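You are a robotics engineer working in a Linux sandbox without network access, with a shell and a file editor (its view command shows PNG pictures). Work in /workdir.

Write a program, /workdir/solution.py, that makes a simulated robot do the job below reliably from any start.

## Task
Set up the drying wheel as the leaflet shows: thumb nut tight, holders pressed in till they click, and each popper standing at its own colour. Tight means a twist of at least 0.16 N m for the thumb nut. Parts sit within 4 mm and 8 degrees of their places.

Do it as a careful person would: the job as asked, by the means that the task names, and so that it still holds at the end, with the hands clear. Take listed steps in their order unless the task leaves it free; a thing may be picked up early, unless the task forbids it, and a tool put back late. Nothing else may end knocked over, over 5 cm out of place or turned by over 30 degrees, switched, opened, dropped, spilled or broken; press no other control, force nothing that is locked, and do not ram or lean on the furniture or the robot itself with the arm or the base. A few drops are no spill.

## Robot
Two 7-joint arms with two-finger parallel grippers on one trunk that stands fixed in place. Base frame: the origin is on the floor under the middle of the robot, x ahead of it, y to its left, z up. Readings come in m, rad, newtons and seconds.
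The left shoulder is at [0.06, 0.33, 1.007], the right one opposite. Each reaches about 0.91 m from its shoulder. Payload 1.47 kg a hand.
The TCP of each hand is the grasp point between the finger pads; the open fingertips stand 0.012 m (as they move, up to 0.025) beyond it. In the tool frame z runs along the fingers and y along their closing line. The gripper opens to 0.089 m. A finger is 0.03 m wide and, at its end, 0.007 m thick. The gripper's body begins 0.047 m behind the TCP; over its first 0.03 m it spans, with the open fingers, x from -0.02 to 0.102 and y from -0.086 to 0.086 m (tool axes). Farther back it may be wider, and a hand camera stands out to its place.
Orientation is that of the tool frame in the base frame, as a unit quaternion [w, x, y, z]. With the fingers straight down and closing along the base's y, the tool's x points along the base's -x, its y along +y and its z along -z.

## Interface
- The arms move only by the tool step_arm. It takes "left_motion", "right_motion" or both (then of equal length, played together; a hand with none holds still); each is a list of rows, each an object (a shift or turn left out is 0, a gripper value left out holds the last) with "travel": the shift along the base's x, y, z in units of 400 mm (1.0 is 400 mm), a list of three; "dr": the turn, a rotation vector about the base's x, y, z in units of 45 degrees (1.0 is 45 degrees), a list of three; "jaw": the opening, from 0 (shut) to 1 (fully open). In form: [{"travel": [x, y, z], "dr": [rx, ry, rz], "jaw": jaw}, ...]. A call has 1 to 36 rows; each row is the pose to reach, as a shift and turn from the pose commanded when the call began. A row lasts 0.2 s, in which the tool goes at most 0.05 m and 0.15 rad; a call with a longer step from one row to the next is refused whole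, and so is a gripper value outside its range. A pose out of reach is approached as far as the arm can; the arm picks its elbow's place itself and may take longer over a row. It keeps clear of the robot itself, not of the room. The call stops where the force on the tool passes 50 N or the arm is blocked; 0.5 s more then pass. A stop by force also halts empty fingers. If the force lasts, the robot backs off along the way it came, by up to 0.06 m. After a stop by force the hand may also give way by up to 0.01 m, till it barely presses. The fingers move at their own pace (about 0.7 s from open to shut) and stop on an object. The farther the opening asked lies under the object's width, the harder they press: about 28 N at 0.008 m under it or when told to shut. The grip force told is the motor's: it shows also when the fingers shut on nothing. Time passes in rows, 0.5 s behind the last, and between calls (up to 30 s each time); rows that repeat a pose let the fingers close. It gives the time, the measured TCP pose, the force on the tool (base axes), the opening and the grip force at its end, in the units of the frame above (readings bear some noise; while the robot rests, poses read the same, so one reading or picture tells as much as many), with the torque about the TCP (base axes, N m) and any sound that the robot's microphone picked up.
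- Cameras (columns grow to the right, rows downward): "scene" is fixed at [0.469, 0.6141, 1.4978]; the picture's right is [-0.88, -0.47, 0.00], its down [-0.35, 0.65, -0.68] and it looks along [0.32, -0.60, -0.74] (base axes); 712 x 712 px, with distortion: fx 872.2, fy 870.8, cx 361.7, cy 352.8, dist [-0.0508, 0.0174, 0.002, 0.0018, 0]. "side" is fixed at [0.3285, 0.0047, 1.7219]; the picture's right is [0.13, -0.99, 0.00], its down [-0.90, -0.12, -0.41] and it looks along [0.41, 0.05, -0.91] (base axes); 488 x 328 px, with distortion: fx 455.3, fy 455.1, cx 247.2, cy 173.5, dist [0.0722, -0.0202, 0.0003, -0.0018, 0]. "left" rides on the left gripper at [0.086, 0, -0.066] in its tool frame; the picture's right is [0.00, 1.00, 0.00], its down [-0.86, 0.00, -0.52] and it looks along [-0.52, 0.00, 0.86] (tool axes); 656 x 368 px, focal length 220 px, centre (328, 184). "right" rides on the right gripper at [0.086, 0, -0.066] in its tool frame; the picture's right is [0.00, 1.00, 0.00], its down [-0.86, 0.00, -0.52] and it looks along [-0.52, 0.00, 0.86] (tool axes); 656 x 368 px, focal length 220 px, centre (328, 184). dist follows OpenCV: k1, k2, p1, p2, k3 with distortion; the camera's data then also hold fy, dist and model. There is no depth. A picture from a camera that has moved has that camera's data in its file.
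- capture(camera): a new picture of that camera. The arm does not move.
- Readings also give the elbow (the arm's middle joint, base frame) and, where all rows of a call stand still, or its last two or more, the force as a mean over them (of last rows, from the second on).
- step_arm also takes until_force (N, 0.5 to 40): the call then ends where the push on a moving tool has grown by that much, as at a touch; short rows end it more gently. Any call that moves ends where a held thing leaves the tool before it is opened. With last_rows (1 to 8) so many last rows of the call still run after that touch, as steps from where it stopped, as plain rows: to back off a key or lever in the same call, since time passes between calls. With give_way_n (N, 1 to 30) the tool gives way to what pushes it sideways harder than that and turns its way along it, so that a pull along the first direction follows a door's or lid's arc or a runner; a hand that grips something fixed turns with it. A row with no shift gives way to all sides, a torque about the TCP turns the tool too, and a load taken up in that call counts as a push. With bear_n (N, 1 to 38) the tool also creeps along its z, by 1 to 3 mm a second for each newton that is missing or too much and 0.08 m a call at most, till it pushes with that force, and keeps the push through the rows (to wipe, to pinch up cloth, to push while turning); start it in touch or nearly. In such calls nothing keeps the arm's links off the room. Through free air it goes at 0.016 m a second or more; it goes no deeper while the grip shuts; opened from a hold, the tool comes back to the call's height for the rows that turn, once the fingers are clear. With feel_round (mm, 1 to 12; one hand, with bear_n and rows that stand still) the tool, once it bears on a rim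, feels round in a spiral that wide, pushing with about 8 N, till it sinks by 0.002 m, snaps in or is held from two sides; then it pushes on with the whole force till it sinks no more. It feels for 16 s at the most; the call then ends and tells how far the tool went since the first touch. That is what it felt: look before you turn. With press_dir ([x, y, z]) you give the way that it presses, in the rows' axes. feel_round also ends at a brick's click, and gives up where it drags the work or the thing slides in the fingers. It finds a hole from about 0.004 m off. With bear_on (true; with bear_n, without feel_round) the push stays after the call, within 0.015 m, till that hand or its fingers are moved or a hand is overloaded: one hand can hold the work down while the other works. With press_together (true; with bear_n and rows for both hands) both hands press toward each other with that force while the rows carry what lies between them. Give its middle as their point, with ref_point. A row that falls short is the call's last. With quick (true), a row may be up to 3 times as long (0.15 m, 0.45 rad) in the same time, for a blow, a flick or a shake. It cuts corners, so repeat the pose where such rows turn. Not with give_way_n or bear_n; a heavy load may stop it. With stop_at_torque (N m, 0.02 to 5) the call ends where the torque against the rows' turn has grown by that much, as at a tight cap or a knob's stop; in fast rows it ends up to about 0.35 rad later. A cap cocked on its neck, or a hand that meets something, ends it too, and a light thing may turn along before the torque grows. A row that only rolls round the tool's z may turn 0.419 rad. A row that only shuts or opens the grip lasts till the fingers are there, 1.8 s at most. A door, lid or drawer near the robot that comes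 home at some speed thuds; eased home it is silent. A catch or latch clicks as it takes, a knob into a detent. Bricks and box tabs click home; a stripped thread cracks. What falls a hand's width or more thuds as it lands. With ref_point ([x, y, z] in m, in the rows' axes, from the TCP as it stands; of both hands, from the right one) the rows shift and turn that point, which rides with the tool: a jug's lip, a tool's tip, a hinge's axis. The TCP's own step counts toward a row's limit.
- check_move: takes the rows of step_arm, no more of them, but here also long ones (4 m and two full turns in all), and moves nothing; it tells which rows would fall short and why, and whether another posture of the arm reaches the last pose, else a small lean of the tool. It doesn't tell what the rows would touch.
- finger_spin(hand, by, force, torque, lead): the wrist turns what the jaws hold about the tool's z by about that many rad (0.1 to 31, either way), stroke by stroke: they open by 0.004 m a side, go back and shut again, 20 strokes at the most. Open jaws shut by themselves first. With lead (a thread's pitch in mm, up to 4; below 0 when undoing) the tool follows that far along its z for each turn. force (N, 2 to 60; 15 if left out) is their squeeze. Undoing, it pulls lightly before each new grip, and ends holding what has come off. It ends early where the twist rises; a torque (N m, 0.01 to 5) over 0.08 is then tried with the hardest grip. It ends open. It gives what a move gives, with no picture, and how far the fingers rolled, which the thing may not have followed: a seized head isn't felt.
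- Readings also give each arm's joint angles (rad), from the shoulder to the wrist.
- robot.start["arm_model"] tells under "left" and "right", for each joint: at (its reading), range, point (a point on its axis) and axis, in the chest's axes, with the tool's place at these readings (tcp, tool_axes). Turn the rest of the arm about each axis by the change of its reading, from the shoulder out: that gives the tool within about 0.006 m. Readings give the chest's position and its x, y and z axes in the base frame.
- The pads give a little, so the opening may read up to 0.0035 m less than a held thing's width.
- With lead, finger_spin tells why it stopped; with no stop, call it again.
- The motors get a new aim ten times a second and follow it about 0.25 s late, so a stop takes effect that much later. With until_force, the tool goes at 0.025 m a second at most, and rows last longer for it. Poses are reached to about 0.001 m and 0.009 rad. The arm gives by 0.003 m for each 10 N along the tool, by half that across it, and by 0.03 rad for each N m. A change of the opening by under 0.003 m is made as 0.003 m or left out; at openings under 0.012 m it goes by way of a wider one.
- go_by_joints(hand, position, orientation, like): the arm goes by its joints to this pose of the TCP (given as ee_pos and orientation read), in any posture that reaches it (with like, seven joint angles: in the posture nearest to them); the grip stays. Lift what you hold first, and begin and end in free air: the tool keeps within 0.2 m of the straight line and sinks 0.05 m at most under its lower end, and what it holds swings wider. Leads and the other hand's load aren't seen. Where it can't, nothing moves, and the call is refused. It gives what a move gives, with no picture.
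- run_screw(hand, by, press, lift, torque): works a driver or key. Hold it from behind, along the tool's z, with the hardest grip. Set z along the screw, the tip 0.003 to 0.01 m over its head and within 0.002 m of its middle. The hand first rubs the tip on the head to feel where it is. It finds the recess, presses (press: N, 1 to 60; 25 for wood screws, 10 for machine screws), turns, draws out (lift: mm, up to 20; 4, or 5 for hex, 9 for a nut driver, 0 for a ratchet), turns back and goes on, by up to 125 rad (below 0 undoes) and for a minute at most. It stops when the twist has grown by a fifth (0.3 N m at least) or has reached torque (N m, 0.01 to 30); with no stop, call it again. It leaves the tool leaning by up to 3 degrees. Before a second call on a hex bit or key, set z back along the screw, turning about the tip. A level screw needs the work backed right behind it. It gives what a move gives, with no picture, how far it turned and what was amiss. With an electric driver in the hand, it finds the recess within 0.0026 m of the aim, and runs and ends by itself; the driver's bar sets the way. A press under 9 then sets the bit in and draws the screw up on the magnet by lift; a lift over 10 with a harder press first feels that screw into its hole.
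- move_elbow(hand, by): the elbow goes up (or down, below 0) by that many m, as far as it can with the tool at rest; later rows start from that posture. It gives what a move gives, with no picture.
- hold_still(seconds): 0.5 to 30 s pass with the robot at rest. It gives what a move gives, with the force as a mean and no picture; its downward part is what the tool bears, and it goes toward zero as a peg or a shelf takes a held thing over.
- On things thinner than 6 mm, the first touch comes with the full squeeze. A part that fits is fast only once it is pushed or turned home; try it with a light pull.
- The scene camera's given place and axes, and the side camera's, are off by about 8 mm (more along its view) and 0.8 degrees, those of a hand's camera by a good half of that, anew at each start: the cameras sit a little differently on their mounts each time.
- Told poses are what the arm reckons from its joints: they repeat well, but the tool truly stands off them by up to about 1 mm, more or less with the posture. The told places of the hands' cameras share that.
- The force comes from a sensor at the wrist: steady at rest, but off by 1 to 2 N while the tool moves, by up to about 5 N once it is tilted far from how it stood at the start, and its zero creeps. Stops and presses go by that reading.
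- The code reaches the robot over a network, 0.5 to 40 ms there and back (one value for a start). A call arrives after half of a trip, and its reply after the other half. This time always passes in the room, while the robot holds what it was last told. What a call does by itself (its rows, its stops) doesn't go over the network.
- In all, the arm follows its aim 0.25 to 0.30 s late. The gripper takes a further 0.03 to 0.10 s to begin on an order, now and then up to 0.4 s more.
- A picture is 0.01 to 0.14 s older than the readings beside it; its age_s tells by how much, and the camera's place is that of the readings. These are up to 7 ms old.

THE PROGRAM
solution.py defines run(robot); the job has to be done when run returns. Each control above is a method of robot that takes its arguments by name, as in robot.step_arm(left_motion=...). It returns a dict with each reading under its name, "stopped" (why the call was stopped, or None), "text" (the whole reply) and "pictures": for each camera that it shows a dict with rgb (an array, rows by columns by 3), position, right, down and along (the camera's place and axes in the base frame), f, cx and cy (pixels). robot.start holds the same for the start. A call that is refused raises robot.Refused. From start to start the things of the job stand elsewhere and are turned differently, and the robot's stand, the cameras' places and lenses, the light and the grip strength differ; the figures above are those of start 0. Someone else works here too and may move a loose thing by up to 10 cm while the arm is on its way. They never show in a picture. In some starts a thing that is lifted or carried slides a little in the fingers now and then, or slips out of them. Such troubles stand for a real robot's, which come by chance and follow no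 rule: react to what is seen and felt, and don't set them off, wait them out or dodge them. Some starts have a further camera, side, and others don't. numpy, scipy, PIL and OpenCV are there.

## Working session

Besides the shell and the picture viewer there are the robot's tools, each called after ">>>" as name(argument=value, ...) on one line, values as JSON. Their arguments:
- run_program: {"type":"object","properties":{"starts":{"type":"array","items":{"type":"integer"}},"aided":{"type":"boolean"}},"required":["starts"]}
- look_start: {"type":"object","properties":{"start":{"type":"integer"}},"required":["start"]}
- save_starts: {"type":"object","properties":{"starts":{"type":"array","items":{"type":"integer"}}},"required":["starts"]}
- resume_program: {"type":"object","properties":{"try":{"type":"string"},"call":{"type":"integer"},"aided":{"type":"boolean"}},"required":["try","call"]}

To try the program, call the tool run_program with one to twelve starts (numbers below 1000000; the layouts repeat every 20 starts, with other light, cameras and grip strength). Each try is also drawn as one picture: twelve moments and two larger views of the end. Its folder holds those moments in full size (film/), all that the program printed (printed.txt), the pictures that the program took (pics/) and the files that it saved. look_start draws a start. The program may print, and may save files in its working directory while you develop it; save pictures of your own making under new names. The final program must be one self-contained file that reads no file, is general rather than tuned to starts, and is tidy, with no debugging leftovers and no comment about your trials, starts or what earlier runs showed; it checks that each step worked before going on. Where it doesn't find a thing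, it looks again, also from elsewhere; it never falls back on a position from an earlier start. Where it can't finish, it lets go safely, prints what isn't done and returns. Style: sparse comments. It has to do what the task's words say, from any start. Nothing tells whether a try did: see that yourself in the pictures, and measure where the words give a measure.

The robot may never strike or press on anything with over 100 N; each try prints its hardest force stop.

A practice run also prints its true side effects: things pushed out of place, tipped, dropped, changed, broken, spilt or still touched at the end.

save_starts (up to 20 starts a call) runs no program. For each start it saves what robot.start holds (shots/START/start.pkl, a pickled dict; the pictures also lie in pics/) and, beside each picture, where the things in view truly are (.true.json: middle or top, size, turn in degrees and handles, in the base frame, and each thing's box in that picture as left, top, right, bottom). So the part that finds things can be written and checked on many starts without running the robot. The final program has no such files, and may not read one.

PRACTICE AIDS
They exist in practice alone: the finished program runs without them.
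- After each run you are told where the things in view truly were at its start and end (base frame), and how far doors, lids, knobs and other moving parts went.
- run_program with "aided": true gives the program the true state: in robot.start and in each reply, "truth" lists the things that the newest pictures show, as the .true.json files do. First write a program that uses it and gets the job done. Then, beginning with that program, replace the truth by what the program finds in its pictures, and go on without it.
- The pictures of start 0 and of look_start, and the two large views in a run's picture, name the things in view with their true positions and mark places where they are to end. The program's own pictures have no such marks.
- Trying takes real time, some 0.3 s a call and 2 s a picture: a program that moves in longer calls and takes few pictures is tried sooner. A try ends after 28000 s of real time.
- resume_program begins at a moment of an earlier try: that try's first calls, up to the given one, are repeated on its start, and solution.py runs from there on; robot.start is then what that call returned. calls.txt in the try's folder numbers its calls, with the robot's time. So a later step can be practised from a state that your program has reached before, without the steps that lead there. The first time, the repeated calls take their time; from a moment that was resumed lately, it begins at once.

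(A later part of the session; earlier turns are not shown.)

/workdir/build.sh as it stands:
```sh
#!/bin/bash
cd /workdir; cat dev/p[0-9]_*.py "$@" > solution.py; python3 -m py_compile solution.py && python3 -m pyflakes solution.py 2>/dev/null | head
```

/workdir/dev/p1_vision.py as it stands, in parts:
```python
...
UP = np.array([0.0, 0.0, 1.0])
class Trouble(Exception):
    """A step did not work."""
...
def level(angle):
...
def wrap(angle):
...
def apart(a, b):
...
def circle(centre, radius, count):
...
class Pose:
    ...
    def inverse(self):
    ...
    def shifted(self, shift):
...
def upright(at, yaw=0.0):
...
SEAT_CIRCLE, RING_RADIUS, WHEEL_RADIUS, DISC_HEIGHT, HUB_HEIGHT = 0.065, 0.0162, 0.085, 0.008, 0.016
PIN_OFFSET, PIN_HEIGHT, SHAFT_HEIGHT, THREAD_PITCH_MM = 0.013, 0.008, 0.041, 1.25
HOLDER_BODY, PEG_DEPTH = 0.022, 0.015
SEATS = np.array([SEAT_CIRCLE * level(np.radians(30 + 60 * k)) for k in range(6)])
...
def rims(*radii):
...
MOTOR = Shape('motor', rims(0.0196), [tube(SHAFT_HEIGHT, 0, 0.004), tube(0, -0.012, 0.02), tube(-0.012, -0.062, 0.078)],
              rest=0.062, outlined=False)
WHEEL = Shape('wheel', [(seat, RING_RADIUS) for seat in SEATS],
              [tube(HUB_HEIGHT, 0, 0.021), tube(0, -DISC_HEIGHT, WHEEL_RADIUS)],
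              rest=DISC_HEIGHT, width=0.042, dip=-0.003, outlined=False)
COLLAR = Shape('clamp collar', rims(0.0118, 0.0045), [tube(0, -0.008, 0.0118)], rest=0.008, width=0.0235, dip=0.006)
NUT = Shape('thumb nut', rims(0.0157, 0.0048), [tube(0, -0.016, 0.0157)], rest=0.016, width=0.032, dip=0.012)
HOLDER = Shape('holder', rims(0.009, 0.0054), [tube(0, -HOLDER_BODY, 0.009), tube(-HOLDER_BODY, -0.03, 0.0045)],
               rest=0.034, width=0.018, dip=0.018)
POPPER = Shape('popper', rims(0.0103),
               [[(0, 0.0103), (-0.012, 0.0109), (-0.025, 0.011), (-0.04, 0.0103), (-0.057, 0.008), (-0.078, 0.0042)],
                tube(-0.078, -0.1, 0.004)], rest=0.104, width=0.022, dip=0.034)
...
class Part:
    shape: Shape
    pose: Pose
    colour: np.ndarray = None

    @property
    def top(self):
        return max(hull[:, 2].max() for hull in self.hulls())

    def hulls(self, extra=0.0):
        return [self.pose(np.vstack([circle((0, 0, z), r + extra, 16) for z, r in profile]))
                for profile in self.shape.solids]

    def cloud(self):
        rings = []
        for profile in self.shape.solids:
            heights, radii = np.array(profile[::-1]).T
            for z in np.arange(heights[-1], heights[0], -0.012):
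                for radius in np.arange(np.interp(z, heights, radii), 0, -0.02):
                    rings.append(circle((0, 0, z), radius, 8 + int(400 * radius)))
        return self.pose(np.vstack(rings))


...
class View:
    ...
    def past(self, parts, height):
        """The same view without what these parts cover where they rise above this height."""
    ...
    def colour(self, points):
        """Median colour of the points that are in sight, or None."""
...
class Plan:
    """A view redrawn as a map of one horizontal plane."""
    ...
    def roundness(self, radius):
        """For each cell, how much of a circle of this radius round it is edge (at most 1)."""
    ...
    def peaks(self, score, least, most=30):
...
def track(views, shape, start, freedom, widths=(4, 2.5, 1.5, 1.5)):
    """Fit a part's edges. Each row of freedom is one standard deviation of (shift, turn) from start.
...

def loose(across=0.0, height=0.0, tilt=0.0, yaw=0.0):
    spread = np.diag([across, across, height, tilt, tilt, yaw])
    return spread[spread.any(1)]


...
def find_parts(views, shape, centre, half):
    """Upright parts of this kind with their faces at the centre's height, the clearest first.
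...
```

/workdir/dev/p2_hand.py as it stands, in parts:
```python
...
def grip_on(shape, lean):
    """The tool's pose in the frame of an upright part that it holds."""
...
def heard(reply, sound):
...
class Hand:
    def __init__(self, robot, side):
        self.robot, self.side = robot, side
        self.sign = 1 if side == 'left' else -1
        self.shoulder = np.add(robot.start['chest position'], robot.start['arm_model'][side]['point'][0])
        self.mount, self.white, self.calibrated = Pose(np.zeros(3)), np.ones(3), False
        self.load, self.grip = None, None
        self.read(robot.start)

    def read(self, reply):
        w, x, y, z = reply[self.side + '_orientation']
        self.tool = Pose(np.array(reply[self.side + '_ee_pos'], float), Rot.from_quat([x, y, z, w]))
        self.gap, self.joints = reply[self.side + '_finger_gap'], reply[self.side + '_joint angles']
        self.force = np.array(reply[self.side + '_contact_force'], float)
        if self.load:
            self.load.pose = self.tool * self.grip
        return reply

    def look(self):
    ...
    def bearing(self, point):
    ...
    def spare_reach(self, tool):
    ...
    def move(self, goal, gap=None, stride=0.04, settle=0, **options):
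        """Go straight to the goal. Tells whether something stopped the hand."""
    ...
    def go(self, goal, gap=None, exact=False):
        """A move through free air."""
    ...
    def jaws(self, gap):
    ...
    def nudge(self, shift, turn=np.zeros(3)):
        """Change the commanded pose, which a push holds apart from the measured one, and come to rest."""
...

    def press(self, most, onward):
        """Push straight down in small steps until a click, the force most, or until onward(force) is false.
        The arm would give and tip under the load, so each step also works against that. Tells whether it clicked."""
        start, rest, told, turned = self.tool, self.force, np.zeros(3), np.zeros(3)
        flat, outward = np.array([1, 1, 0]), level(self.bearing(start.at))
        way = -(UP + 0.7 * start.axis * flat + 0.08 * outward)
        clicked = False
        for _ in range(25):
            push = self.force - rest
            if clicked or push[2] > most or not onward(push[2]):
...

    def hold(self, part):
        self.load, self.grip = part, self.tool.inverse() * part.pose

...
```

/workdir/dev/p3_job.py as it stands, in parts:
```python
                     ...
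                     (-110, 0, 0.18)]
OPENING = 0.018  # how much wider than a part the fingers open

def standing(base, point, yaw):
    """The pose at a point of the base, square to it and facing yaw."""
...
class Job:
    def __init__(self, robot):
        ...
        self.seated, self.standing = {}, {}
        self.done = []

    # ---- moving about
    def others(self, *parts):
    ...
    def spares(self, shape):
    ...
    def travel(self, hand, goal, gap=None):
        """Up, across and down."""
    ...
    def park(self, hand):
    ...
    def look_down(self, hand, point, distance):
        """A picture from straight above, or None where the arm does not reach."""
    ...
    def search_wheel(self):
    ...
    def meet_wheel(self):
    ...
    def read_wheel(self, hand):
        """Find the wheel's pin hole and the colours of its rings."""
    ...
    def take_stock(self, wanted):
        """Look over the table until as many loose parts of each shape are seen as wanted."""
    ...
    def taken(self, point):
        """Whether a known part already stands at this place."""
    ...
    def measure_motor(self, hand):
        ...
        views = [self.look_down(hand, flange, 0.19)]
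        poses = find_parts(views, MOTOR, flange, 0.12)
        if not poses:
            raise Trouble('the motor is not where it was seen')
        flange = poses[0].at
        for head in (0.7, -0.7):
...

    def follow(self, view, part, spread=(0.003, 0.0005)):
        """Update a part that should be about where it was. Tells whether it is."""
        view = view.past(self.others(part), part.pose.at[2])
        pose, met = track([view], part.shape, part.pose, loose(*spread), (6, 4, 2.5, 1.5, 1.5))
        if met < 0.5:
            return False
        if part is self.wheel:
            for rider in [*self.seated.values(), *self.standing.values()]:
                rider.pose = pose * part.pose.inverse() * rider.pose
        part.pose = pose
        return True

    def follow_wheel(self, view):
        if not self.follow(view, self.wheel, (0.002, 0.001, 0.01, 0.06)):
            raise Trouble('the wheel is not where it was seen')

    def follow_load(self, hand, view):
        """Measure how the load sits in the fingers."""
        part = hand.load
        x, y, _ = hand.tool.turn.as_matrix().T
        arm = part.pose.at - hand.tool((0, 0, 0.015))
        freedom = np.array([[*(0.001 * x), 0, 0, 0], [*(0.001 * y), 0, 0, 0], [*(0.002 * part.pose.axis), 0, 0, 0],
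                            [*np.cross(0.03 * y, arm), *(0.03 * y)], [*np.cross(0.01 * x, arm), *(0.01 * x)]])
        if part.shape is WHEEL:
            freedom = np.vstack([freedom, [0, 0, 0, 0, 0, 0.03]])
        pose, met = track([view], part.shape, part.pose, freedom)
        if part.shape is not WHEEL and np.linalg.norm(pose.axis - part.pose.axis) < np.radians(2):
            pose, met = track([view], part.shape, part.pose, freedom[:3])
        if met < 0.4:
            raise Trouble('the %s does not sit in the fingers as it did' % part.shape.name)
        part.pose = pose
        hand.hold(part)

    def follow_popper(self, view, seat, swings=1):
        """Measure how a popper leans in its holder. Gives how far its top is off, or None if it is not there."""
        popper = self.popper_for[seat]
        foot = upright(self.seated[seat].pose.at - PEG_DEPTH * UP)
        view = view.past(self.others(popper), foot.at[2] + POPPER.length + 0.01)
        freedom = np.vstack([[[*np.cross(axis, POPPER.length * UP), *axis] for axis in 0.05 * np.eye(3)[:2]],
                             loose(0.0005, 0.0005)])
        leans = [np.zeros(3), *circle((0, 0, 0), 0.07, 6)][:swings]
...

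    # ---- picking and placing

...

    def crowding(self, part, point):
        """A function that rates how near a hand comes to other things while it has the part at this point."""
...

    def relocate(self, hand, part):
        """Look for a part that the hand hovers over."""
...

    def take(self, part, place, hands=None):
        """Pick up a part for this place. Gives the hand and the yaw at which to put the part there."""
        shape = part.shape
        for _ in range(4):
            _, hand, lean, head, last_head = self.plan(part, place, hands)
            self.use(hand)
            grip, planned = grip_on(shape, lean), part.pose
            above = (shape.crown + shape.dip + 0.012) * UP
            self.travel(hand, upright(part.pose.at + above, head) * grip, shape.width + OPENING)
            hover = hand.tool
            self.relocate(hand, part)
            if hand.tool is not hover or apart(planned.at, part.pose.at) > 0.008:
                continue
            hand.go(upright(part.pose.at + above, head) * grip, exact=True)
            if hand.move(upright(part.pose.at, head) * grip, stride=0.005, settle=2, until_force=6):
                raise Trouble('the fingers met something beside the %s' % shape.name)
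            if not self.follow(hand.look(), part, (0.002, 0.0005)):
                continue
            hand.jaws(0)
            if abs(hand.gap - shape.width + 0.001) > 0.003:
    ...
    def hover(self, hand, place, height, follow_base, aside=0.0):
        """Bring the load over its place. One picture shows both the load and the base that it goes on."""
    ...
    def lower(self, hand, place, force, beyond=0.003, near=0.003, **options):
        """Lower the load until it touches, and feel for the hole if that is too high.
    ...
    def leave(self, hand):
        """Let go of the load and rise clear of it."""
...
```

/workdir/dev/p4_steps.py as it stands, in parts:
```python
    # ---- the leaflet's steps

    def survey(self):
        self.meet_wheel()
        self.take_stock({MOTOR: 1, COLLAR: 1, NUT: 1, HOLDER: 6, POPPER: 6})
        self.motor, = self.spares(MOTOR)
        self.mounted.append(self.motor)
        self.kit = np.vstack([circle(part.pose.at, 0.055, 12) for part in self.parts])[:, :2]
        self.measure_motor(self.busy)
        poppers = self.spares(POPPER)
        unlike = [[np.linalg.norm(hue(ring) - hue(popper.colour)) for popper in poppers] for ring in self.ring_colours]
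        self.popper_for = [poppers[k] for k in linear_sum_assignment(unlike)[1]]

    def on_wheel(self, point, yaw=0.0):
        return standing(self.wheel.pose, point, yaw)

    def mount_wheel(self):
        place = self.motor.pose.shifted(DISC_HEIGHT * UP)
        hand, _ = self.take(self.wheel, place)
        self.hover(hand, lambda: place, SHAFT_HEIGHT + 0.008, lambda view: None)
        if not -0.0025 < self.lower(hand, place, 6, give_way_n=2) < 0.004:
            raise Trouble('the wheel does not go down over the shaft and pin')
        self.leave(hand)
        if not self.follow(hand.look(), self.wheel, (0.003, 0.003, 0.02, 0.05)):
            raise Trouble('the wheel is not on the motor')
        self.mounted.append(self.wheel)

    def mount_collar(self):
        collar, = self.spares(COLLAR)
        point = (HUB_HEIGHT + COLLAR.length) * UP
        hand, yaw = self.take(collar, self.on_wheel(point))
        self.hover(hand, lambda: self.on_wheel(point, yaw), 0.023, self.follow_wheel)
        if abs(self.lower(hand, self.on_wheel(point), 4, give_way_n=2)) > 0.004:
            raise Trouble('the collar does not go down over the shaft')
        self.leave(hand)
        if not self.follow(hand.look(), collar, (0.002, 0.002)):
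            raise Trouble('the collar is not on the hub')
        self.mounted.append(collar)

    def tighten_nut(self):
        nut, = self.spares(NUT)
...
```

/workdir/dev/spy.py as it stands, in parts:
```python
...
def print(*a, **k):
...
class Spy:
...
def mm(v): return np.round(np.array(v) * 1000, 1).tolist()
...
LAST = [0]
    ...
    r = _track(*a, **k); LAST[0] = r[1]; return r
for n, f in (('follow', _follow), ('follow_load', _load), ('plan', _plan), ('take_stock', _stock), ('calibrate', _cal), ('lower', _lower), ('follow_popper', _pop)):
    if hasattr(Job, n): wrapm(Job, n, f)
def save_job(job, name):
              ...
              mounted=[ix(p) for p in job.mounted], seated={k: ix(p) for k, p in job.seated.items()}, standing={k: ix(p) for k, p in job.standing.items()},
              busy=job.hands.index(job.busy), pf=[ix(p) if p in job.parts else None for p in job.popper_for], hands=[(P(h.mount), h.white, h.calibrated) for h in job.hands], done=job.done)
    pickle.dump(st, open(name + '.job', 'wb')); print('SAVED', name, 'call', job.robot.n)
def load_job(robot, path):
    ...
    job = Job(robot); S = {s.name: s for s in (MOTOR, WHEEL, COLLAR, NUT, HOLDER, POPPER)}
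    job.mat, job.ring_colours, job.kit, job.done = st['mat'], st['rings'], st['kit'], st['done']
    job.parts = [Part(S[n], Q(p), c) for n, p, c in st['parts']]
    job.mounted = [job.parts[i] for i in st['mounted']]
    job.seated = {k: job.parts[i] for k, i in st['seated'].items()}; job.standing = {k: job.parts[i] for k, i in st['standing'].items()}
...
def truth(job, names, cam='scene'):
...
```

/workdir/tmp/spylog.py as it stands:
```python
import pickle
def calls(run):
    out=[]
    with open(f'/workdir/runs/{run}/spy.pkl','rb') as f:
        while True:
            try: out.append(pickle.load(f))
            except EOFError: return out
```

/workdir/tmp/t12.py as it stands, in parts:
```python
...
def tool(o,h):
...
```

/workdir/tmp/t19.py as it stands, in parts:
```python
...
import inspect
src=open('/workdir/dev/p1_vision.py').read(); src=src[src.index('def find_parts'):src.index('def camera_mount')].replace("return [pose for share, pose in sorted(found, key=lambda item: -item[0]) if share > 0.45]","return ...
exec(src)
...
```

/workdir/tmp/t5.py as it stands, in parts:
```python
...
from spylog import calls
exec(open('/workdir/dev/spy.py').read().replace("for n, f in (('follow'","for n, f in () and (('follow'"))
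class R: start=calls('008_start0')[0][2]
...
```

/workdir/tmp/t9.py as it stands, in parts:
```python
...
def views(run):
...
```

View /workdir/tmp/a.png

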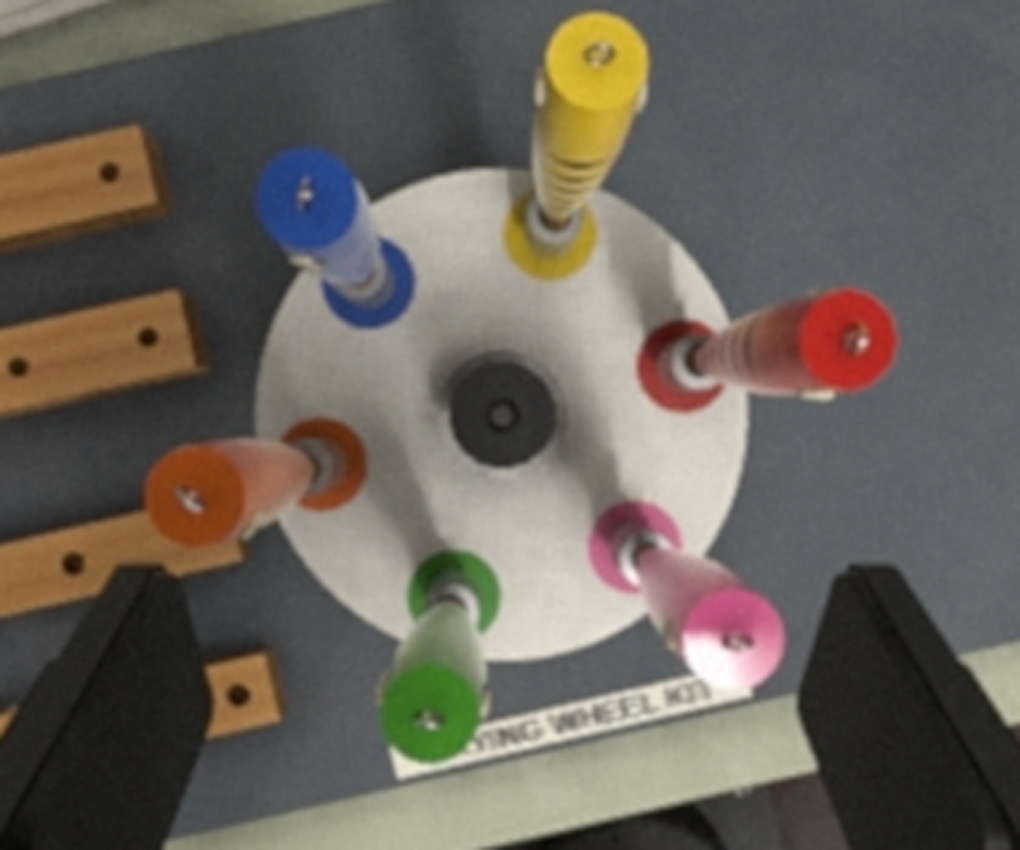

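```bash
cd /workdir; sed -n '/=== tighten_nut/,/SAVED c/p' runs/020_start7/log.txt | cut -c1-520; grep -h 'side effects' -r runs/019_start0/*.txt | head -2; grep -B1 -A1 -h 'left the tool' runs/019_start0/printed.txt runs/014_start0/printed.txt runs/013_start0/printed.txt | cut -c1-330
```

```text
=== tighten_nut call 92
PLAN thumb nut [596.6, -184.9, 765.6] -> [676.6, 24.6, 868.8] cost 2.47 left [12.0, -43.8, -26.4]
  #96 follow thumb nut True met 0.71 [596.3, -185.2, 765.6] d [-0.3, -0.3, 0.0] yaw 0.0 tilt 0.0
  #100 follow thumb nut True met 0.69 [596.5, -185.5, 765.7] d [0.2, -0.3, 0.1] yaw 0.0 tilt 0.0
  #106 load thumb nut met 0.61 d(tool) [-1.0, -0.3, 0.8] rot [0.0, 0.0, -0.0] gap 0.0319 ('ERR', [0.1, -0.0, 0.2], 0)
  #106 follow wheel True met 1.00 [676.7, 24.7, 819.7] d [0.0, 0.2, -0.2] yaw 177.8 tilt 0.2
  #109 l 148.1 {'until_force': 4} [0.6727, 0.0264, 0.8822] F [-0.2, -0.2, 0.2] M [0.05, 0.04, 0.01] gap 0.0319 TOUCH 6 
  lower -> -2.1
  #112 follow thumb nut True met 0.57 [675.9, 25.1, 866.4] d [-0.3, 0.0, -0.2] yaw -26.4 tilt 0.3
  #117 l 218.3 {'hand': 'left', 'by': 31, 'force': 15, 'torque': 0.25, 'lead': 1.25} [0.6761, 0.0238, 0.8771] F [0.0, -0.2, -0.3] M [0.03, 0.0, 0.0] gap 0.048  ['fingers rolled: 18.675', 'strokes: 7']
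  #118 l 280.9 {'hand': 'left', 'by': 31, 'force': 15, 'torque': 0.25, 'lead': 1.25} [0.6762, 0.0255, 0.8761] F [-0.2, -0.2, 0.1] M [0.02, -0.03, -0.01] gap 0.048  ['fingers rolled: 15.708', 'strokes: 6']
  #119 l 314.0 {'hand': 'left', 'by': 31, 'force': 15, 'torque': 0.25, 'lead': 1.25} [0.6756, 0.0249, 0.8763] F [0.0, -0.4, -0.3] M [0.05, -0.01, -0.01] gap 0.0475 the twist at the wrist rose to the torque asked for ['fingers rolled: 3.176', 'strokes: 4', 'stopped: the twist at the wrist rose to the torque asked for']
  #121 follow thumb nut True met 0.67 [675.0, 25.8, 857.8] d [-0.9, 0.6, -8.6] yaw -26.4 tilt 0.3
SAVED c call 122
  #146 follow holder True met 0.72 [585.8, 214.7, 783.0] d [-0.5, -0.0, -0.1] yaw 0.0 tilt 0.0
  #150 l 370.1 {} [0.6665, 0.087, 0.9208] F [-0.5, -0.6, -0.7] M [0.08, -0.1, 0.03] gap 0.0 stopped in row 5 (left hand): the held thing left the tool; the commanded pose is now the measured one ['heard: thud']
!!! TROUBLE seat_holder (2,) Trouble('the left hand was stopped on its way')
--
  #99 follow holder True met 0.85 [655.7, 160.5, 782.3] d [-0.3, 0.5, -0.1] yaw 0.0 tilt 0.0
  #103 l 449.8 {} [0.675, 0.089, 0.9024] F [0.0, -0.4, -0.5] M [0.04, 0.0, 0.0] gap 0.0 stopped in row 3 (left hand): the held thing left the tool; the commanded pose is now the measured one 
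Traceback (most recent call last):
```

```bash
cd /workdir; cp -r dev /tmp/dev_backup_1; python3 - <<'E'
import re
def sub(path, start, end, new):
    s=open(path).read(); a=s.index(start); b=s.index(end, a) if end else len(s)
    open(path,'w').write(s[:a]+new+s[b:])
def rep(path, old, new):
    s=open(path).read(); assert s.count(old)==1,(path,old,s.count(old)); open(path,'w').write(s.replace(old,new))
V,H,J,S=['dev/p%s.py'%n for n in ('1_vision','2_hand','3_job','4_steps')]
rep(V,"    colour: np.ndarray = None\n\n    @property\n    def top(self):\n        return max(hull[:, 2].max() for hull in self.hulls())\n",
      "    colour: np.ndarray = None\n    home: Pose = None   # where it was last picked up\n    lost: bool = False\n")
rep(V,"def loose(across", '''def best_track(views, shape, starts, freedom, widths=(4, 2.5, 1.5, 1.5)):
    """The best of the fits from several starts; the first start is preferred."""
    fits = [track(views, shape, start, freedom, widths) for start in starts]
    return max(fits, key=lambda fit: fit[1] + 0.04 * (fit is fits[0]))


def round_faces(view, shape, centre, reach):
    """The two likeliest middles of the part's face within reach of the centre."""
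    plan = Plan(view, centre, reach + shape.rims[0][1] + 0.003, 0.001)
    score = np.mean([plan.roundness(radius) for _, radius in shape.rims], axis=0)
    return plan.peaks(score * (np.linalg.norm(plan.points - centre, axis=2) < reach), 0.15, 2)


def loose(across''')
# hand
rep(H,"        self.load, self.grip = None, None\n","        self.load, self.grip, self.clicked = None, None, False\n")
rep(H,"""        if self.load:
            self.load.pose = self.tool * self.grip
        return reply
""","""        self.clicked |= heard(reply, 'snap') or heard(reply, 'click')
        if self.load:
            self.load.pose = self.tool * self.grip
            if self.gap < 0.5 * self.load.shape.width:
                part, self.load = self.load, None
                part.lost = True
                raise Trouble('the %s slipped out of the fingers' % part.shape.name)
        return reply
""")
sub(H,"    def press(self","    def hold(self",'''    def press(self, most, deepest):
        """Push straight down in small steps until a click, the force most or the height deepest.
        The arm would give and tip under the load, so each step also works against that."""
        start, rest, told, turned = self.tool, self.force, np.zeros(3), np.zeros(3)
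        flat, outward = np.array([1, 1, 0]), level(self.bearing(start.at))
        way = -(UP + 0.7 * start.axis * flat + 0.08 * outward)
        for _ in range(25):
            push = self.force - rest
            if self.clicked or push[2] > most or self.tool.at[2] < deepest:
                break
            shift = 0.0035 * way + (0.0002 * push + 0.5 * (start.at - self.tool.at)) * flat
            turn = 0.8 * (start.turn * self.tool.turn.inv()).as_rotvec() + 0.003 * np.cross(UP, outward)
            told, turned = told + shift, turned + turn
            if self.nudge(shift, turn)['stopped']:
                return
        self.nudge(self.tool.at - start.at - told + 0.0001 * max(self.force[2] - rest[2], 0) * UP, -turned)

''')
# job
rep(J,"""        if not poses:
            raise Trouble('the motor is not where it was seen')""","""        if not poses:
            self.motor.lost = True
            raise Trouble('the motor is not where it was seen')""")
rep(J,"poses = find_parts(views, MOTOR, flange, 0.12)","poses = views[0] and find_parts(views, MOTOR, flange, 0.12)")
sub(J,"    def follow(self","    # ---- picking and placing",'''    def follow(self, view, part, spread=(0.003, 0.0005)):
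        """Update a part that should be about where it was. Tells whether it is."""
        view = view.past(self.others(part), part.pose.at[2])
        faces = [] if part is self.wheel else round_faces(view, part.shape, part.pose.at, 0.012)
        starts = [part.pose, *(Pose(face, part.pose.turn) for face in faces)]
        pose, met = best_track([view], part.shape, starts, loose(*spread), (6, 4, 2.5, 1.5, 1.5) if not faces else
                               (4, 2.5, 1.5, 1.5))
        if met < (0.55 if part is self.wheel else 0.4):
            return False
        if part is self.wheel:
            for rider in [*self.seated.values(), *self.standing.values()]:
                rider.pose = pose * part.pose.inverse() * rider.pose
        part.pose = pose
        return True

    def follow_wheel(self, view):
        if not self.follow(view, self.wheel, (0.002, 0.001, 0.01, 0.06)):
            raise Trouble('the wheel is not where it was seen')

    def follow_load(self, hand, view):
        """Measure how the load sits in the fingers, as it may have slid or tipped there."""
        part, pads = hand.load, hand.tool((0, 0, 0.015))
        x, y, _ = hand.tool.turn.as_matrix().T
        arm = part.pose.at - pads
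        freedom = np.array([[*(0.001 * x), 0, 0, 0], [*(0.001 * y), 0, 0, 0], [*(0.002 * part.pose.axis), 0, 0, 0],
                            [*np.cross(0.03 * y, arm), *(0.03 * y)], [*np.cross(0.01 * x, arm), *(0.01 * x)]])
        if part.shape is WHEEL:
            freedom = np.vstack([freedom, [0, 0, 0, 0, 0, 0.03]])
        starts = [Pose(pads - slide * UP, Rot.from_rotvec(tip * y)) * part.pose.shifted(-pads)
                  for slide, tip in product((0, 0.003, 0.006), (0, -0.07, 0.07))]
        pose, met = best_track([view], part.shape, starts, freedom)
        if part.shape is not WHEEL and np.linalg.norm(pose.axis - part.pose.axis) < np.radians(2):
            middle = -0.5 * part.shape.length * UP
            pose, met = track([view], part.shape, part.pose.shifted(pose(middle) - part.pose(middle)), freedom[:3])
        if met > 0.35:
            part.pose = pose
            hand.hold(part)

    def follow_popper(self, view, seat):
        """Measure how a popper leans in its holder. Gives how far its top is off, or None if it is not there."""
        popper = self.popper_for[seat]
        foot = upright(self.seated[seat].pose.at - PEG_DEPTH * UP)
        top = foot.at + POPPER.length * UP
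        view = view.past(self.others(popper), top[2] + 0.01)
        freedom = np.vstack([[[*np.cross(axis, POPPER.length * UP), *axis] for axis in 0.05 * np.eye(3)[:2]],
                             loose(0.0005, 0.0005)])
        leans = [np.cross(UP, face - top) / POPPER.length for face in round_faces(view, POPPER, top, 0.011) or [top]]
        starts = [foot * Pose(np.zeros(3), Rot.from_rotvec(lean)) * upright(POPPER.length * UP) for lean in leans]
        pose, met = best_track([view], POPPER, starts, freedom, (2.5, 1.5, 1.5))
        if met < 0.35:
            return None
        popper.pose = pose
        return (pose.at - foot.at) * (1, 1, 0)

''')
E
cat > tmp/t21.py <<'E'
# offline: new follow_popper on recorded final views
import sys,pickle,numpy as np
sys.path[:0]=['/workdir/tmp']
from spylog import calls
G={}; exec(''.join(open('/workdir/dev/'+f).read() for f in ('p1_vision.py','p2_hand.py','p3_job.py','p4_steps.py','spy.py')),G); G['print']=lambda *a,**k:None
globals().update({k:v for k,v in G.items() if k!='print' and not k.startswith('__')})
class R:
    def __init__(s,start): s.start=start; s.n=0
    def capture(s,camera): return s.o
for run in sys.argv[1:]:
    C=calls(run); r=R(C[0][2]); job=load_job(r,f'/workdir/runs/{run}/e.job')
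    r.o=C[max(i for i,c in enumerate(C) if c[0]=='capture')][2]
    h=job.busy; h.read([c[2] for c in C[:max(i for i,c in enumerate(C) if c[0]=='capture')] if c[0]!='capture'][-1])
    v=h.look(); job.follow_wheel(v)
    for k in job.standing:
        off=job.follow_popper(v,k); p=job.popper_for[k]; mid=p.pose((0,0,-0.047))
        t=min((t for t in r.o['truth'] if t['name']=='popper'),key=lambda t:apart(t['centre'],mid))
        print(run,k,mm(off[:2]),'met %.2f'%LAST[0],'err',mm(mid-t['centre']),t['tilt'])
E
python3 tmp/t21.py 022_start2 020_start6 020_start7 020_start2
```

```text
022_start2 2 [6.4, -3.9] met 0.31 err [0.3, 0.5, 1.5] 5
022_start2 3 [-4.8, -5.6] met 0.70 err [0.9, 0.6, 1.4] 4
022_start2 1 [-4.7, -5.2] met 0.36 err [-0.3, 1.0, 1.2] 5
022_start2 4 [-0.2, -1.0] met 0.62 err [0.6, -0.2, 1.4] 0
022_start2 0 [-0.4, -0.4] met 0.72 err [0.5, 0.6, 1.4] 0
022_start2 5 [1.8, -2.4] met 0.45 err [0.4, 0.3, 1.1] 1
020_start6 2 [-0.1, -0.2] met 0.73 err [1.0, 0.6, 0.8] 0
020_start6 3 [6.0, -2.3] met 0.38 err [1.0, 0.5, 0.6] 4
020_start6 1 [0.1, -0.4] met 0.65 err [1.2, -0.3, 0.5] 1
020_start6 4 [0.0, -0.5] met 0.69 err [-0.1, -0.5, 0.3] 0
020_start6 0 [5.0, -3.3] met 0.79 err [0.7, -0.5, 0.3] 4
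020_start6 5 [-0.5, -0.0] met 0.59 err [0.8, -0.6, 0.2] 0
020_start7 3 [6.9, -0.3] met 0.44 err [-0.5, 0.2, 0.5] 4
020_start7 2 [7.0, -3.1] met 0.76 err [0.4, -0.3, 0.4] 5
020_start7 4 [0.4, -1.1] met 0.77 err [0.4, -0.0, 0.3] 1
020_start7 1 [-0.1, -0.7] met 0.85 err [-0.3, 0.4, 0.3] 0
020_start7 5 [-0.1, -1.3] met 0.66 err [0.2, 0.1, 0.2] 1
020_start7 0 [4.4, -4.1] met 0.85 err [0.4, -0.2, 0.3] 4
020_start2 3 [4.5, -2.5] met 0.39 err [1.0, 0.4, 1.1] 4
020_start2 2 [5.3, -2.2] met 0.30 err [1.1, 0.3, 1.0] 4
020_start2 4 [5.9, -6.5] met 0.74 err [0.9, 0.1, 1.2] 5
020_start2 1 [5.6, -4.0] met 0.30 err [0.6, 1.1, 0.8] 5
020_start2 5 [0.8, -0.3] met 0.42 err [1.1, -0.1, 1.4] 1
020_start2 0 [5.3, -3.9] met 0.68 err [1.3, 1.1, 1.3] 4
```

```bash
cd /workdir; python3 - <<'E'
def sub(path, start, end, new):
    s=open(path).read(); a=s.index(start); b=s.index(end, a) if end else len(s)
    open(path,'w').write(s[:a]+new+s[b:])
def rep(path, old, new):
    s=open(path).read(); assert s.count(old)==1,(path,old,s.count(old)); open(path,'w').write(s.replace(old,new))
V,H,J,S=['dev/p%s.py'%n for n in ('1_vision','2_hand','3_job','4_steps')]
rep(J,"""        pose, met = best_track([view], part.shape, starts, loose(*spread), (6, 4, 2.5, 1.5, 1.5) if not faces else
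                               (4, 2.5, 1.5, 1.5))
""","""        pose, met = best_track([view], part.shape, starts, loose(*spread), (6, 4, 2.5, 1.5, 1.5)[bool(faces):])
""")
rep(J,"        self.done = []\n","")
rep(J,"            hand.hold(part)\n            hand.grip.at[1] = 0\n","            part.home = part.pose\n            hand.hold(part)\n            hand.grip.at[1] = 0\n")
rep(J,"""        for _ in range(4):
            _, hand, lean""","""        for _ in range(4):
            if part.lost:
                self.search(part)
            _, hand, lean""")
sub(J,"    def relocate(self","    def take(self",'''    def search(self, part):
        """Look for a part that is not where it was."""
        if part.shape is WHEEL:
            part.pose = self.search_wheel()
            self.read_wheel(self.busy)
            part.lost = False
            return
        view = self.look_down(self.busy, (*part.pose.at[:2], self.mat), 0.25)
        self.parts.remove(part)
        centre = (*part.pose.at[:2], self.mat + part.shape.rest)
        poses = [pose for pose in find_parts([view], part.shape, centre, 0.13) if not self.taken(pose.at)]
        self.parts.append(part)
        if not poses:
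            raise Trouble('the %s is not in sight' % part.shape.name)
        part.pose, part.lost = poses[0], False

''')
rep(J,"""            hover = hand.tool
            self.relocate(hand, part)
            if hand.tool is not hover or apart(planned.at, part.pose.at) > 0.008:
                continue
""","""            part.lost = not self.follow(hand.look(), part)
            if part.lost or apart(planned.at, part.pose.at) > 0.008:
                continue
""")
rep(J,"""            if not self.follow(hand.look(), part, (0.002, 0.0005)):
                continue
""","""            part.lost = not self.follow(hand.look(), part, (0.002, 0.0005))
            if part.lost:
                continue
""")
open(J,'a').write('''    def put_back(self, hand):
        """Set the load down where it was picked up, or else straight under the hand."""
        part = hand.load
        try:
            self.hover(hand, lambda: part.home, 0.02, lambda view: None)
            self.lower(hand, part.home, 3)
        except (Trouble, self.robot.Refused):
            if not hand.load:
                return
            hand.move(hand.tool.shifted((self.mat - hand.tool.at[2]) * UP), stride=0.005, until_force=3)
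            part.lost = True
        self.leave(hand)

    def attempt(self, step, *arguments):
        """Do a step, starting it afresh when something goes wrong."""
        for tries_left in range(ATTEMPTS, 0, -1):
            try:
                if self.busy and self.busy.load:
                    self.put_back(self.busy)
                return step(*arguments)
            except (Trouble, self.robot.Refused) as trouble:
                print('!!! Trouble:', trouble)
                if tries_left == 1:
                    raise

''')
rep(J,"OPENING = 0.018","ATTEMPTS = 5\nOPENING = 0.018")
open(S,'w').write('''    # ---- the leaflet's steps

    def survey(self):
        self.mounted = []
        self.meet_wheel()
        self.take_stock({MOTOR: 1, COLLAR: 1, HOLDER: 6, NUT: 1, POPPER: 6})
        self.motor, = self.spares(MOTOR)
        self.mounted.append(self.motor)
        self.kit = np.vstack([circle(part.pose.at, 0.055, 12) for part in self.parts])[:, :2]
        self.measure_motor(self.busy)
        poppers = self.spares(POPPER)
        unlike = [[np.linalg.norm(hue(ring) - hue(popper.colour)) for popper in poppers] for ring in self.ring_colours]
        self.popper_for = [poppers[k] for k in linear_sum_assignment(unlike)[1]]

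    def on_wheel(self, point, yaw=0.0):
        return standing(self.wheel.pose, point, yaw)

    def let_go_at(self, hand, place, spread=(0.002, 0.002)):
        """Leave the load at its place and see that it stays there."""
        part = hand.load
        self.leave(hand)
        part.lost = not self.follow(hand.look(), part, spread)
        if part.lost or np.linalg.norm(part.pose.at - place.at) > 0.004 or part.pose.tilt > 0.06:
            raise Trouble('the %s does not sit in its place' % part.shape.name)

    def mount_wheel(self):
        place = self.motor.pose.shifted(DISC_HEIGHT * UP)
        hand, _ = self.take(self.wheel, place)
        self.hover(hand, lambda: place, SHAFT_HEIGHT + 0.008, lambda view: None)
        if not -0.003 < self.lower(hand, place, 6, give_way_n=2) < 0.004:
            raise Trouble('the wheel does not go down over the shaft and pin')
        self.let_go_at(hand, place, (0.003, 0.003, 0.02, 0.05))
        self.mounted.append(self.wheel)

    def mount_collar(self):
        collar, = self.spares(COLLAR)
        point = (HUB_HEIGHT + COLLAR.length) * UP
        hand, yaw = self.take(collar, self.on_wheel(point))
        self.hover(hand, lambda: self.on_wheel(point, yaw), 0.023, self.follow_wheel)
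        if abs(self.lower(hand, self.on_wheel(point), 4, near=0.002, give_way_n=2)) > 0.004:
            raise Trouble('the collar does not go down over the shaft')
        self.let_go_at(hand, self.on_wheel(point))
        self.mounted.append(collar)

    def start_nut(self):
        nut, = self.spares(NUT)
        point = (SHAFT_HEIGHT - DISC_HEIGHT + NUT.length - 0.001) * UP
        hand = min(self.hands, key=lambda hand: apart(hand.shoulder, self.wheel.pose.at))
        hand, yaw = self.take(nut, self.on_wheel(point), [hand])
        self.hover(hand, lambda: self.on_wheel(point, yaw), 0.007, self.follow_wheel)
        self.lower(hand, self.on_wheel(point), 4, 0.005, near=0.01)
        self.let_go_at(hand, self.on_wheel(point))
        self.mounted.append(nut)

    def tighten_nut(self):
        hand, nut = self.busy, self.mounted[-1]
        tool = upright(nut.pose.at, hand.bearing(nut.pose.at)) * grip_on(NUT, 0)
        self.travel(hand, tool.shifted(0.024 * UP), NUT.width + OPENING)
        hand.go(tool, exact=True)
        for _ in range(5):
            reply = hand.read(self.robot.finger_spin(hand=hand.side, by=31, force=15, torque=TWIST, lead=THREAD_PITCH_MM))
            if reply['stopped']:
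                break
        hand.jaws(NUT.width + OPENING)
        hand.go(hand.tool.shifted(0.03 * UP))
        view = hand.look()
        self.follow_wheel(view)
        tight = self.on_wheel((HUB_HEIGHT + COLLAR.length + NUT.length) * UP)
        nut.pose = tight.shifted(0.003 * UP)
        if not self.follow(view, nut, (0.001, 0.005)) or np.linalg.norm(nut.pose.at - tight.at) > 0.004:
            raise Trouble('the thumb nut is not down on the collar')
        if 'rose to the torque' not in reply['text']:
            raise Trouble('the thumb nut is not tight')

    def seat_holder(self, seat):
        point = SEATS[seat] + HOLDER_BODY * UP
        holder = min(self.spares(HOLDER), key=lambda part: -1 if part.lost or part.home else
                     self.plan(part, self.on_wheel(point))[0])
        hand, yaw = self.take(holder, self.on_wheel(point))
        self.hover(hand, lambda: self.on_wheel(point, yaw), 0.013, self.follow_wheel)
        hand.clicked = False
        above = self.lower(hand, self.on_wheel(point), 3, near=0.0095)
        hand.press(44, hand.tool.at[2] - above - 0.007)
        if not hand.clicked:
            raise Trouble('a holder does not click')
        self.mounted.append(holder)
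        self.seated[seat] = holder
        self.centre_wheel(hand, seat)
        self.leave(hand)
        holder.pose = self.on_wheel(point)
        self.follow_wheel(hand.look())

    def centre_wheel(self, hand, seat):
        """With a seated holder in hand, turn the wheel to the middle of its play on the pin."""
        spoke, wanted = hand.load.pose.at - self.wheel.pose.at, self.motor.pose.turn.apply(SEATS[seat])
        angle = np.clip(wrap(np.arctan2(*wanted[1::-1]) - np.arctan2(*spoke[1::-1])), -0.08, 0.08)
        if abs(angle) > 0.012:
            hand.nudge(angle * np.cross(UP, spoke), angle * UP)

    def popper_place(self, seat, yaw=0.0):
        return upright(self.seated[seat].pose.at + (POPPER.length - PEG_DEPTH) * UP, yaw)

    def stand_popper(self, seat):
        popper, holder = self.popper_for[seat], self.seated[seat]

        def follow_base(view):
            self.follow_wheel(view)
            self.follow(view, holder, (0.001, 0.0003))

        hand, yaw = self.take(popper, self.popper_place(seat))
        self.hover(hand, lambda: self.popper_place(seat, yaw), 0.025, follow_base, 0.012)
        if abs(self.lower(hand, self.popper_place(seat), 2.5, 0.005, near=0.006)) > 0.006:
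            raise Trouble('a popper does not go into its holder')
        self.leave(hand)
        view = hand.look()
        self.follow_wheel(view)
        if self.follow_popper(view, seat) is None:
            popper.lost = True
            raise Trouble('a popper does not stand in its holder')
        self.mounted.append(popper)
        self.standing[seat] = popper

    def straighten(self, seat, off):
        """Close the fingers round a leaning popper, short of a grip, so that it rocks upright."""
        hand, popper = self.busy, self.standing[seat]
        top, rate = self.popper_place(seat), self.crowding(popper, popper.pose.at)
        ways = []
        for side, lean in product((-1, 1), np.radians(np.arange(0, 25, 4))):
            head = np.arctan2(off[1], off[0]) + side * np.pi / 2
            tool = upright(top.at + 0.016 * UP, head) * grip_on(POPPER, lean)
            swing = abs(wrap(head - hand.bearing(top.at)))
            if hand.spare_reach(tool.shifted(0.035 * UP)) > 0.005 and swing < 2.3:
                ways.append((rate(tool) + lean + 0.1 * swing, tool))
        if not ways:
            raise Trouble('a leaning popper is out of reach')
        tool = min(ways, key=lambda way: way[0])[1]
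        self.travel(hand, tool.shifted(0.035 * UP), POPPER.width + 0.026)
        hand.go(tool, exact=True)
        for slack in (0.015, 0.011, 0.007, 0.003):
            hand.jaws(POPPER.width + slack)
        self.robot.hold_still(seconds=1.5)
        hand.jaws(POPPER.width + 0.026)
        hand.go(tool.shifted(0.035 * UP))

    def inspect(self):
        """Look the wheel over from above, and straighten the poppers that lean."""
        for _ in range(8):
            view = self.look_down(self.busy, self.wheel.pose.at, 0.24)
            self.follow_wheel(view)
            offs = {seat: self.follow_popper(view, seat) for seat in self.standing}
            if any(off is None for off in offs.values()):
                raise Trouble('a popper is missing from its holder')
            leaning = {seat: off for seat, off in offs.items() if np.linalg.norm(off) > 0.0035}
            if not leaning:
                return
            for seat, off in leaning.items():
                self.straighten(seat, off)
        raise Trouble('a popper keeps leaning in its holder')

    def far_first(self):
        return sorted(range(6), key=lambda seat: -self.wheel.pose(SEATS[seat])[0])

    def work(self):
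        for step in (self.survey, self.mount_wheel, self.mount_collar, self.start_nut, self.tighten_nut):
            self.attempt(step)
        for step, seat in product((self.seat_holder, self.stand_popper), self.far_first()):
            self.attempt(step, seat)
        self.attempt(self.inspect)


def hue(colour):
    return np.log(colour / colour.sum())

''')
rep(J,"ATTEMPTS = 5\n","ATTEMPTS = 5\nTWIST = 0.25     # N m on the thumb nut\n")
rep('dev/spy.py',"for n, f in (('follow'","_best = best_track\ndef best_track(*a, **k):\n    r = _best(*a, **k); LAST[0] = r[1]; return r\nfor n, f in (('follow'")
rep('dev/spy.py',", done=job.done)",", extra=[(p.lost, p.home and P(p.home)) for p in job.parts])")
rep('dev/spy.py',"job.mat, job.ring_colours, job.kit, job.done = st['mat'], st['rings'], st['kit'], st['done']","job.mat, job.ring_colours, job.kit = st['mat'], st['rings'], st['kit']")
rep('dev/spy.py',"    job.mounted = [job.parts[i]","    for p, (lost, home) in zip(job.parts, st.get('extra', [])): p.lost, p.home = lost, home and Q(home)\n    job.mounted = [job.parts[i]")
E
cat > dev/exp3.py <<'E'
_attempt = Job.attempt
def attempt(job, step, *a):
    def logged(*a):
        print('===', step.__name__, *a, 'call', job.robot.n)
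        try: return step(*a)
        except (Trouble, job.robot.Refused):
            for cam in ('scene', job.busy.side): truth(job, 'wheel collar nut holder popper', cam)
            if hasattr(job, 'popper_for'): save_job(job, 'trouble%d' % job.robot.n)
            raise
    _attempt(job, logged, *a)
    save_job(job, step.__name__ + ''.join(map(str, a)))
Job.attempt = attempt
def run(robot):
    job = Job(Spy(robot))
    try: job.work(); print('Done')
    except (Trouble, robot.Refused) as e: print('Not done', e)
    truth(job, 'wheel collar nut holder popper', job.busy.side)
    job.park(job.busy)
E
./build.sh dev/spy.py dev/exp3.py
```

```text
(no output)
```

>>> run_program(starts=[3,5], aided=true)

```text
start 3: the program ran to its end; ended at 803 s after 520 calls; force stops 0; side effects: none; picture: runs/023_start3/film.png
truly, at the start (base frame, m): turner motor middle [0.676, 0.025, 0.801], turned -90.0 degrees; drying wheel middle [0.756, -0.155, 0.761], turned -150.0 degrees; clamp collar middle [0.596, -0.11, 0.753], turned -90.0 degrees; popper middle [0.741, 0.215, 0.806], turned 60.0 degrees; popper middle [0.811, 0.27, 0.806], turned 85.0 degrees; popper middle [0.741, 0.16, 0.806], turned 110.0 degrees; popper middle [0.811, 0.16, 0.806], turned 60.0 degrees; popper middle [0.811, 0.215, 0.806], turned 85.0 degrees; popper middle [0.741, 0.27, 0.806], turned 110.0 degrees; thumb nut middle [0.596, -0.185, 0.757], turned -90.0 degrees; lure holder middle [0.656, 0.27, 0.768], turned -90.0 degrees; lure holder middle [0.656, 0.215, 0.768], turned -90.0 degrees; lure holder middle [0.656, 0.16, 0.768], turned -90.0 degrees; lure holder middle [0.586, 0.27, 0.768], turned -90.0 degrees; lure holder middle [0.586, 0.215, 0.768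], turned -90.0 degrees; lure holder middle [0.586, 0.16, 0.768], turned -90.0 degrees
truly, at the end (base frame, m): turner motor middle [0.676, 0.025, 0.801], turned -90.0 degrees; drying wheel middle [0.677, 0.024, 0.823], turned -90.0 degrees; clamp collar middle [0.676, 0.024, 0.839], turned -119.0 degrees; popper middle [0.676, -0.04, 0.879], turned 100.0 degrees; popper middle [0.733, -0.008, 0.879], turned 74.0 degrees; popper middle [0.733, 0.057, 0.879], turned 154.0 degrees; popper middle [0.677, 0.089, 0.879], turned 20.0 degrees; popper middle [0.62, 0.056, 0.879], turned 68.0 degrees; popper middle [0.621, -0.008, 0.879], turned 85.0 degrees; thumb nut middle [0.676, 0.025, 0.851], turned -72.0 degrees; lure holder middle [0.62, -0.008, 0.826], turned -37.0 degrees; lure holder middle [0.677, 0.089, 0.826], turned -81.0 degrees; lure holder middle [0.677, -0.041, 0.826], turned -107.0 degrees; lure holder middle [0.62, 0.057, 0.826], turned -69.0 degrees; lure holder middle [0.733, -0.008, 0.826], turned -114.0 degrees; lure holder middle [0.733, 0.057, 0.826], turned -82.0 degrees
Done

start 5: the program ran to its end; ended at 845 s after 535 calls; force stops 0; side effects: none; picture: runs/023_start5/film.png
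truly, at the start (base frame, m): turner motor middle [0.676, 0.025, 0.801], turned -90.0 degrees; drying wheel middle [0.756, -0.155, 0.761], turned -150.0 degrees; clamp collar middle [0.596, -0.11, 0.753], turned -90.0 degrees; popper middle [0.741, 0.215, 0.806], turned 60.0 degrees; popper middle [0.811, 0.27, 0.806], turned 85.0 degrees; popper middle [0.741, 0.16, 0.806], turned 110.0 degrees; popper middle [0.811, 0.16, 0.806], turned 60.0 degrees; popper middle [0.811, 0.215, 0.806], turned 85.0 degrees; popper middle [0.741, 0.27, 0.806], turned 110.0 degrees; thumb nut middle [0.596, -0.185, 0.757], turned -90.0 degrees; lure holder middle [0.656, 0.27, 0.768], turned -90.0 degrees; lure holder middle [0.656, 0.215, 0.768], turned -90.0 degrees; lure holder middle [0.656, 0.16, 0.768], turned -90.0 degrees; lure holder middle [0.586, 0.27, 0.768], turned -90.0 degrees; lure holder middle [0.586, 0.215, 0.768], turned -90.0 degrees; lure holder middle [0.586, 0.16, 0.768], turned -90.0 degrees
truly, at the end (base frame, m): turner motor middle [0.678, 0.024, 0.801], turned -90.0 degrees; drying wheel middle [0.678, 0.024, 0.823], turned -92.0 degrees; clamp collar middle [0.678, 0.024, 0.839], turned -115.0 degrees; popper middle [0.676, -0.042, 0.879], turned 99.0 degrees; popper middle [0.734, -0.01, 0.879], turned 102.0 degrees; popper middle [0.735, 0.055, 0.879], turned 150.0 degrees; popper middle [0.68, 0.089, 0.879], turned 20.0 degrees; popper middle [0.623, 0.058, 0.879], turned 68.0 degrees; popper middle [0.622, -0.007, 0.879], turned 64.0 degrees; thumb nut middle [0.678, 0.024, 0.851], turned -158.0 degrees; lure holder middle [0.623, 0.058, 0.826], turned -50.0 degrees; lure holder middle [0.676, -0.041, 0.826], turned -80.0 degrees; lure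 holder middle [0.68, 0.089, 0.826], turned -83.0 degrees; lure holder middle [0.621, -0.007, 0.826], turned -59.0 degrees; lure holder middle [0.735, 0.055, 0.826], turned -77.0 degrees; lure holder middle [0.733, -0.01, 0.826], turned -120.0 degrees
!!! Trouble: the right hand fell short of its goal
!!! Trouble: the collar does not go down over the shaft
Done
```

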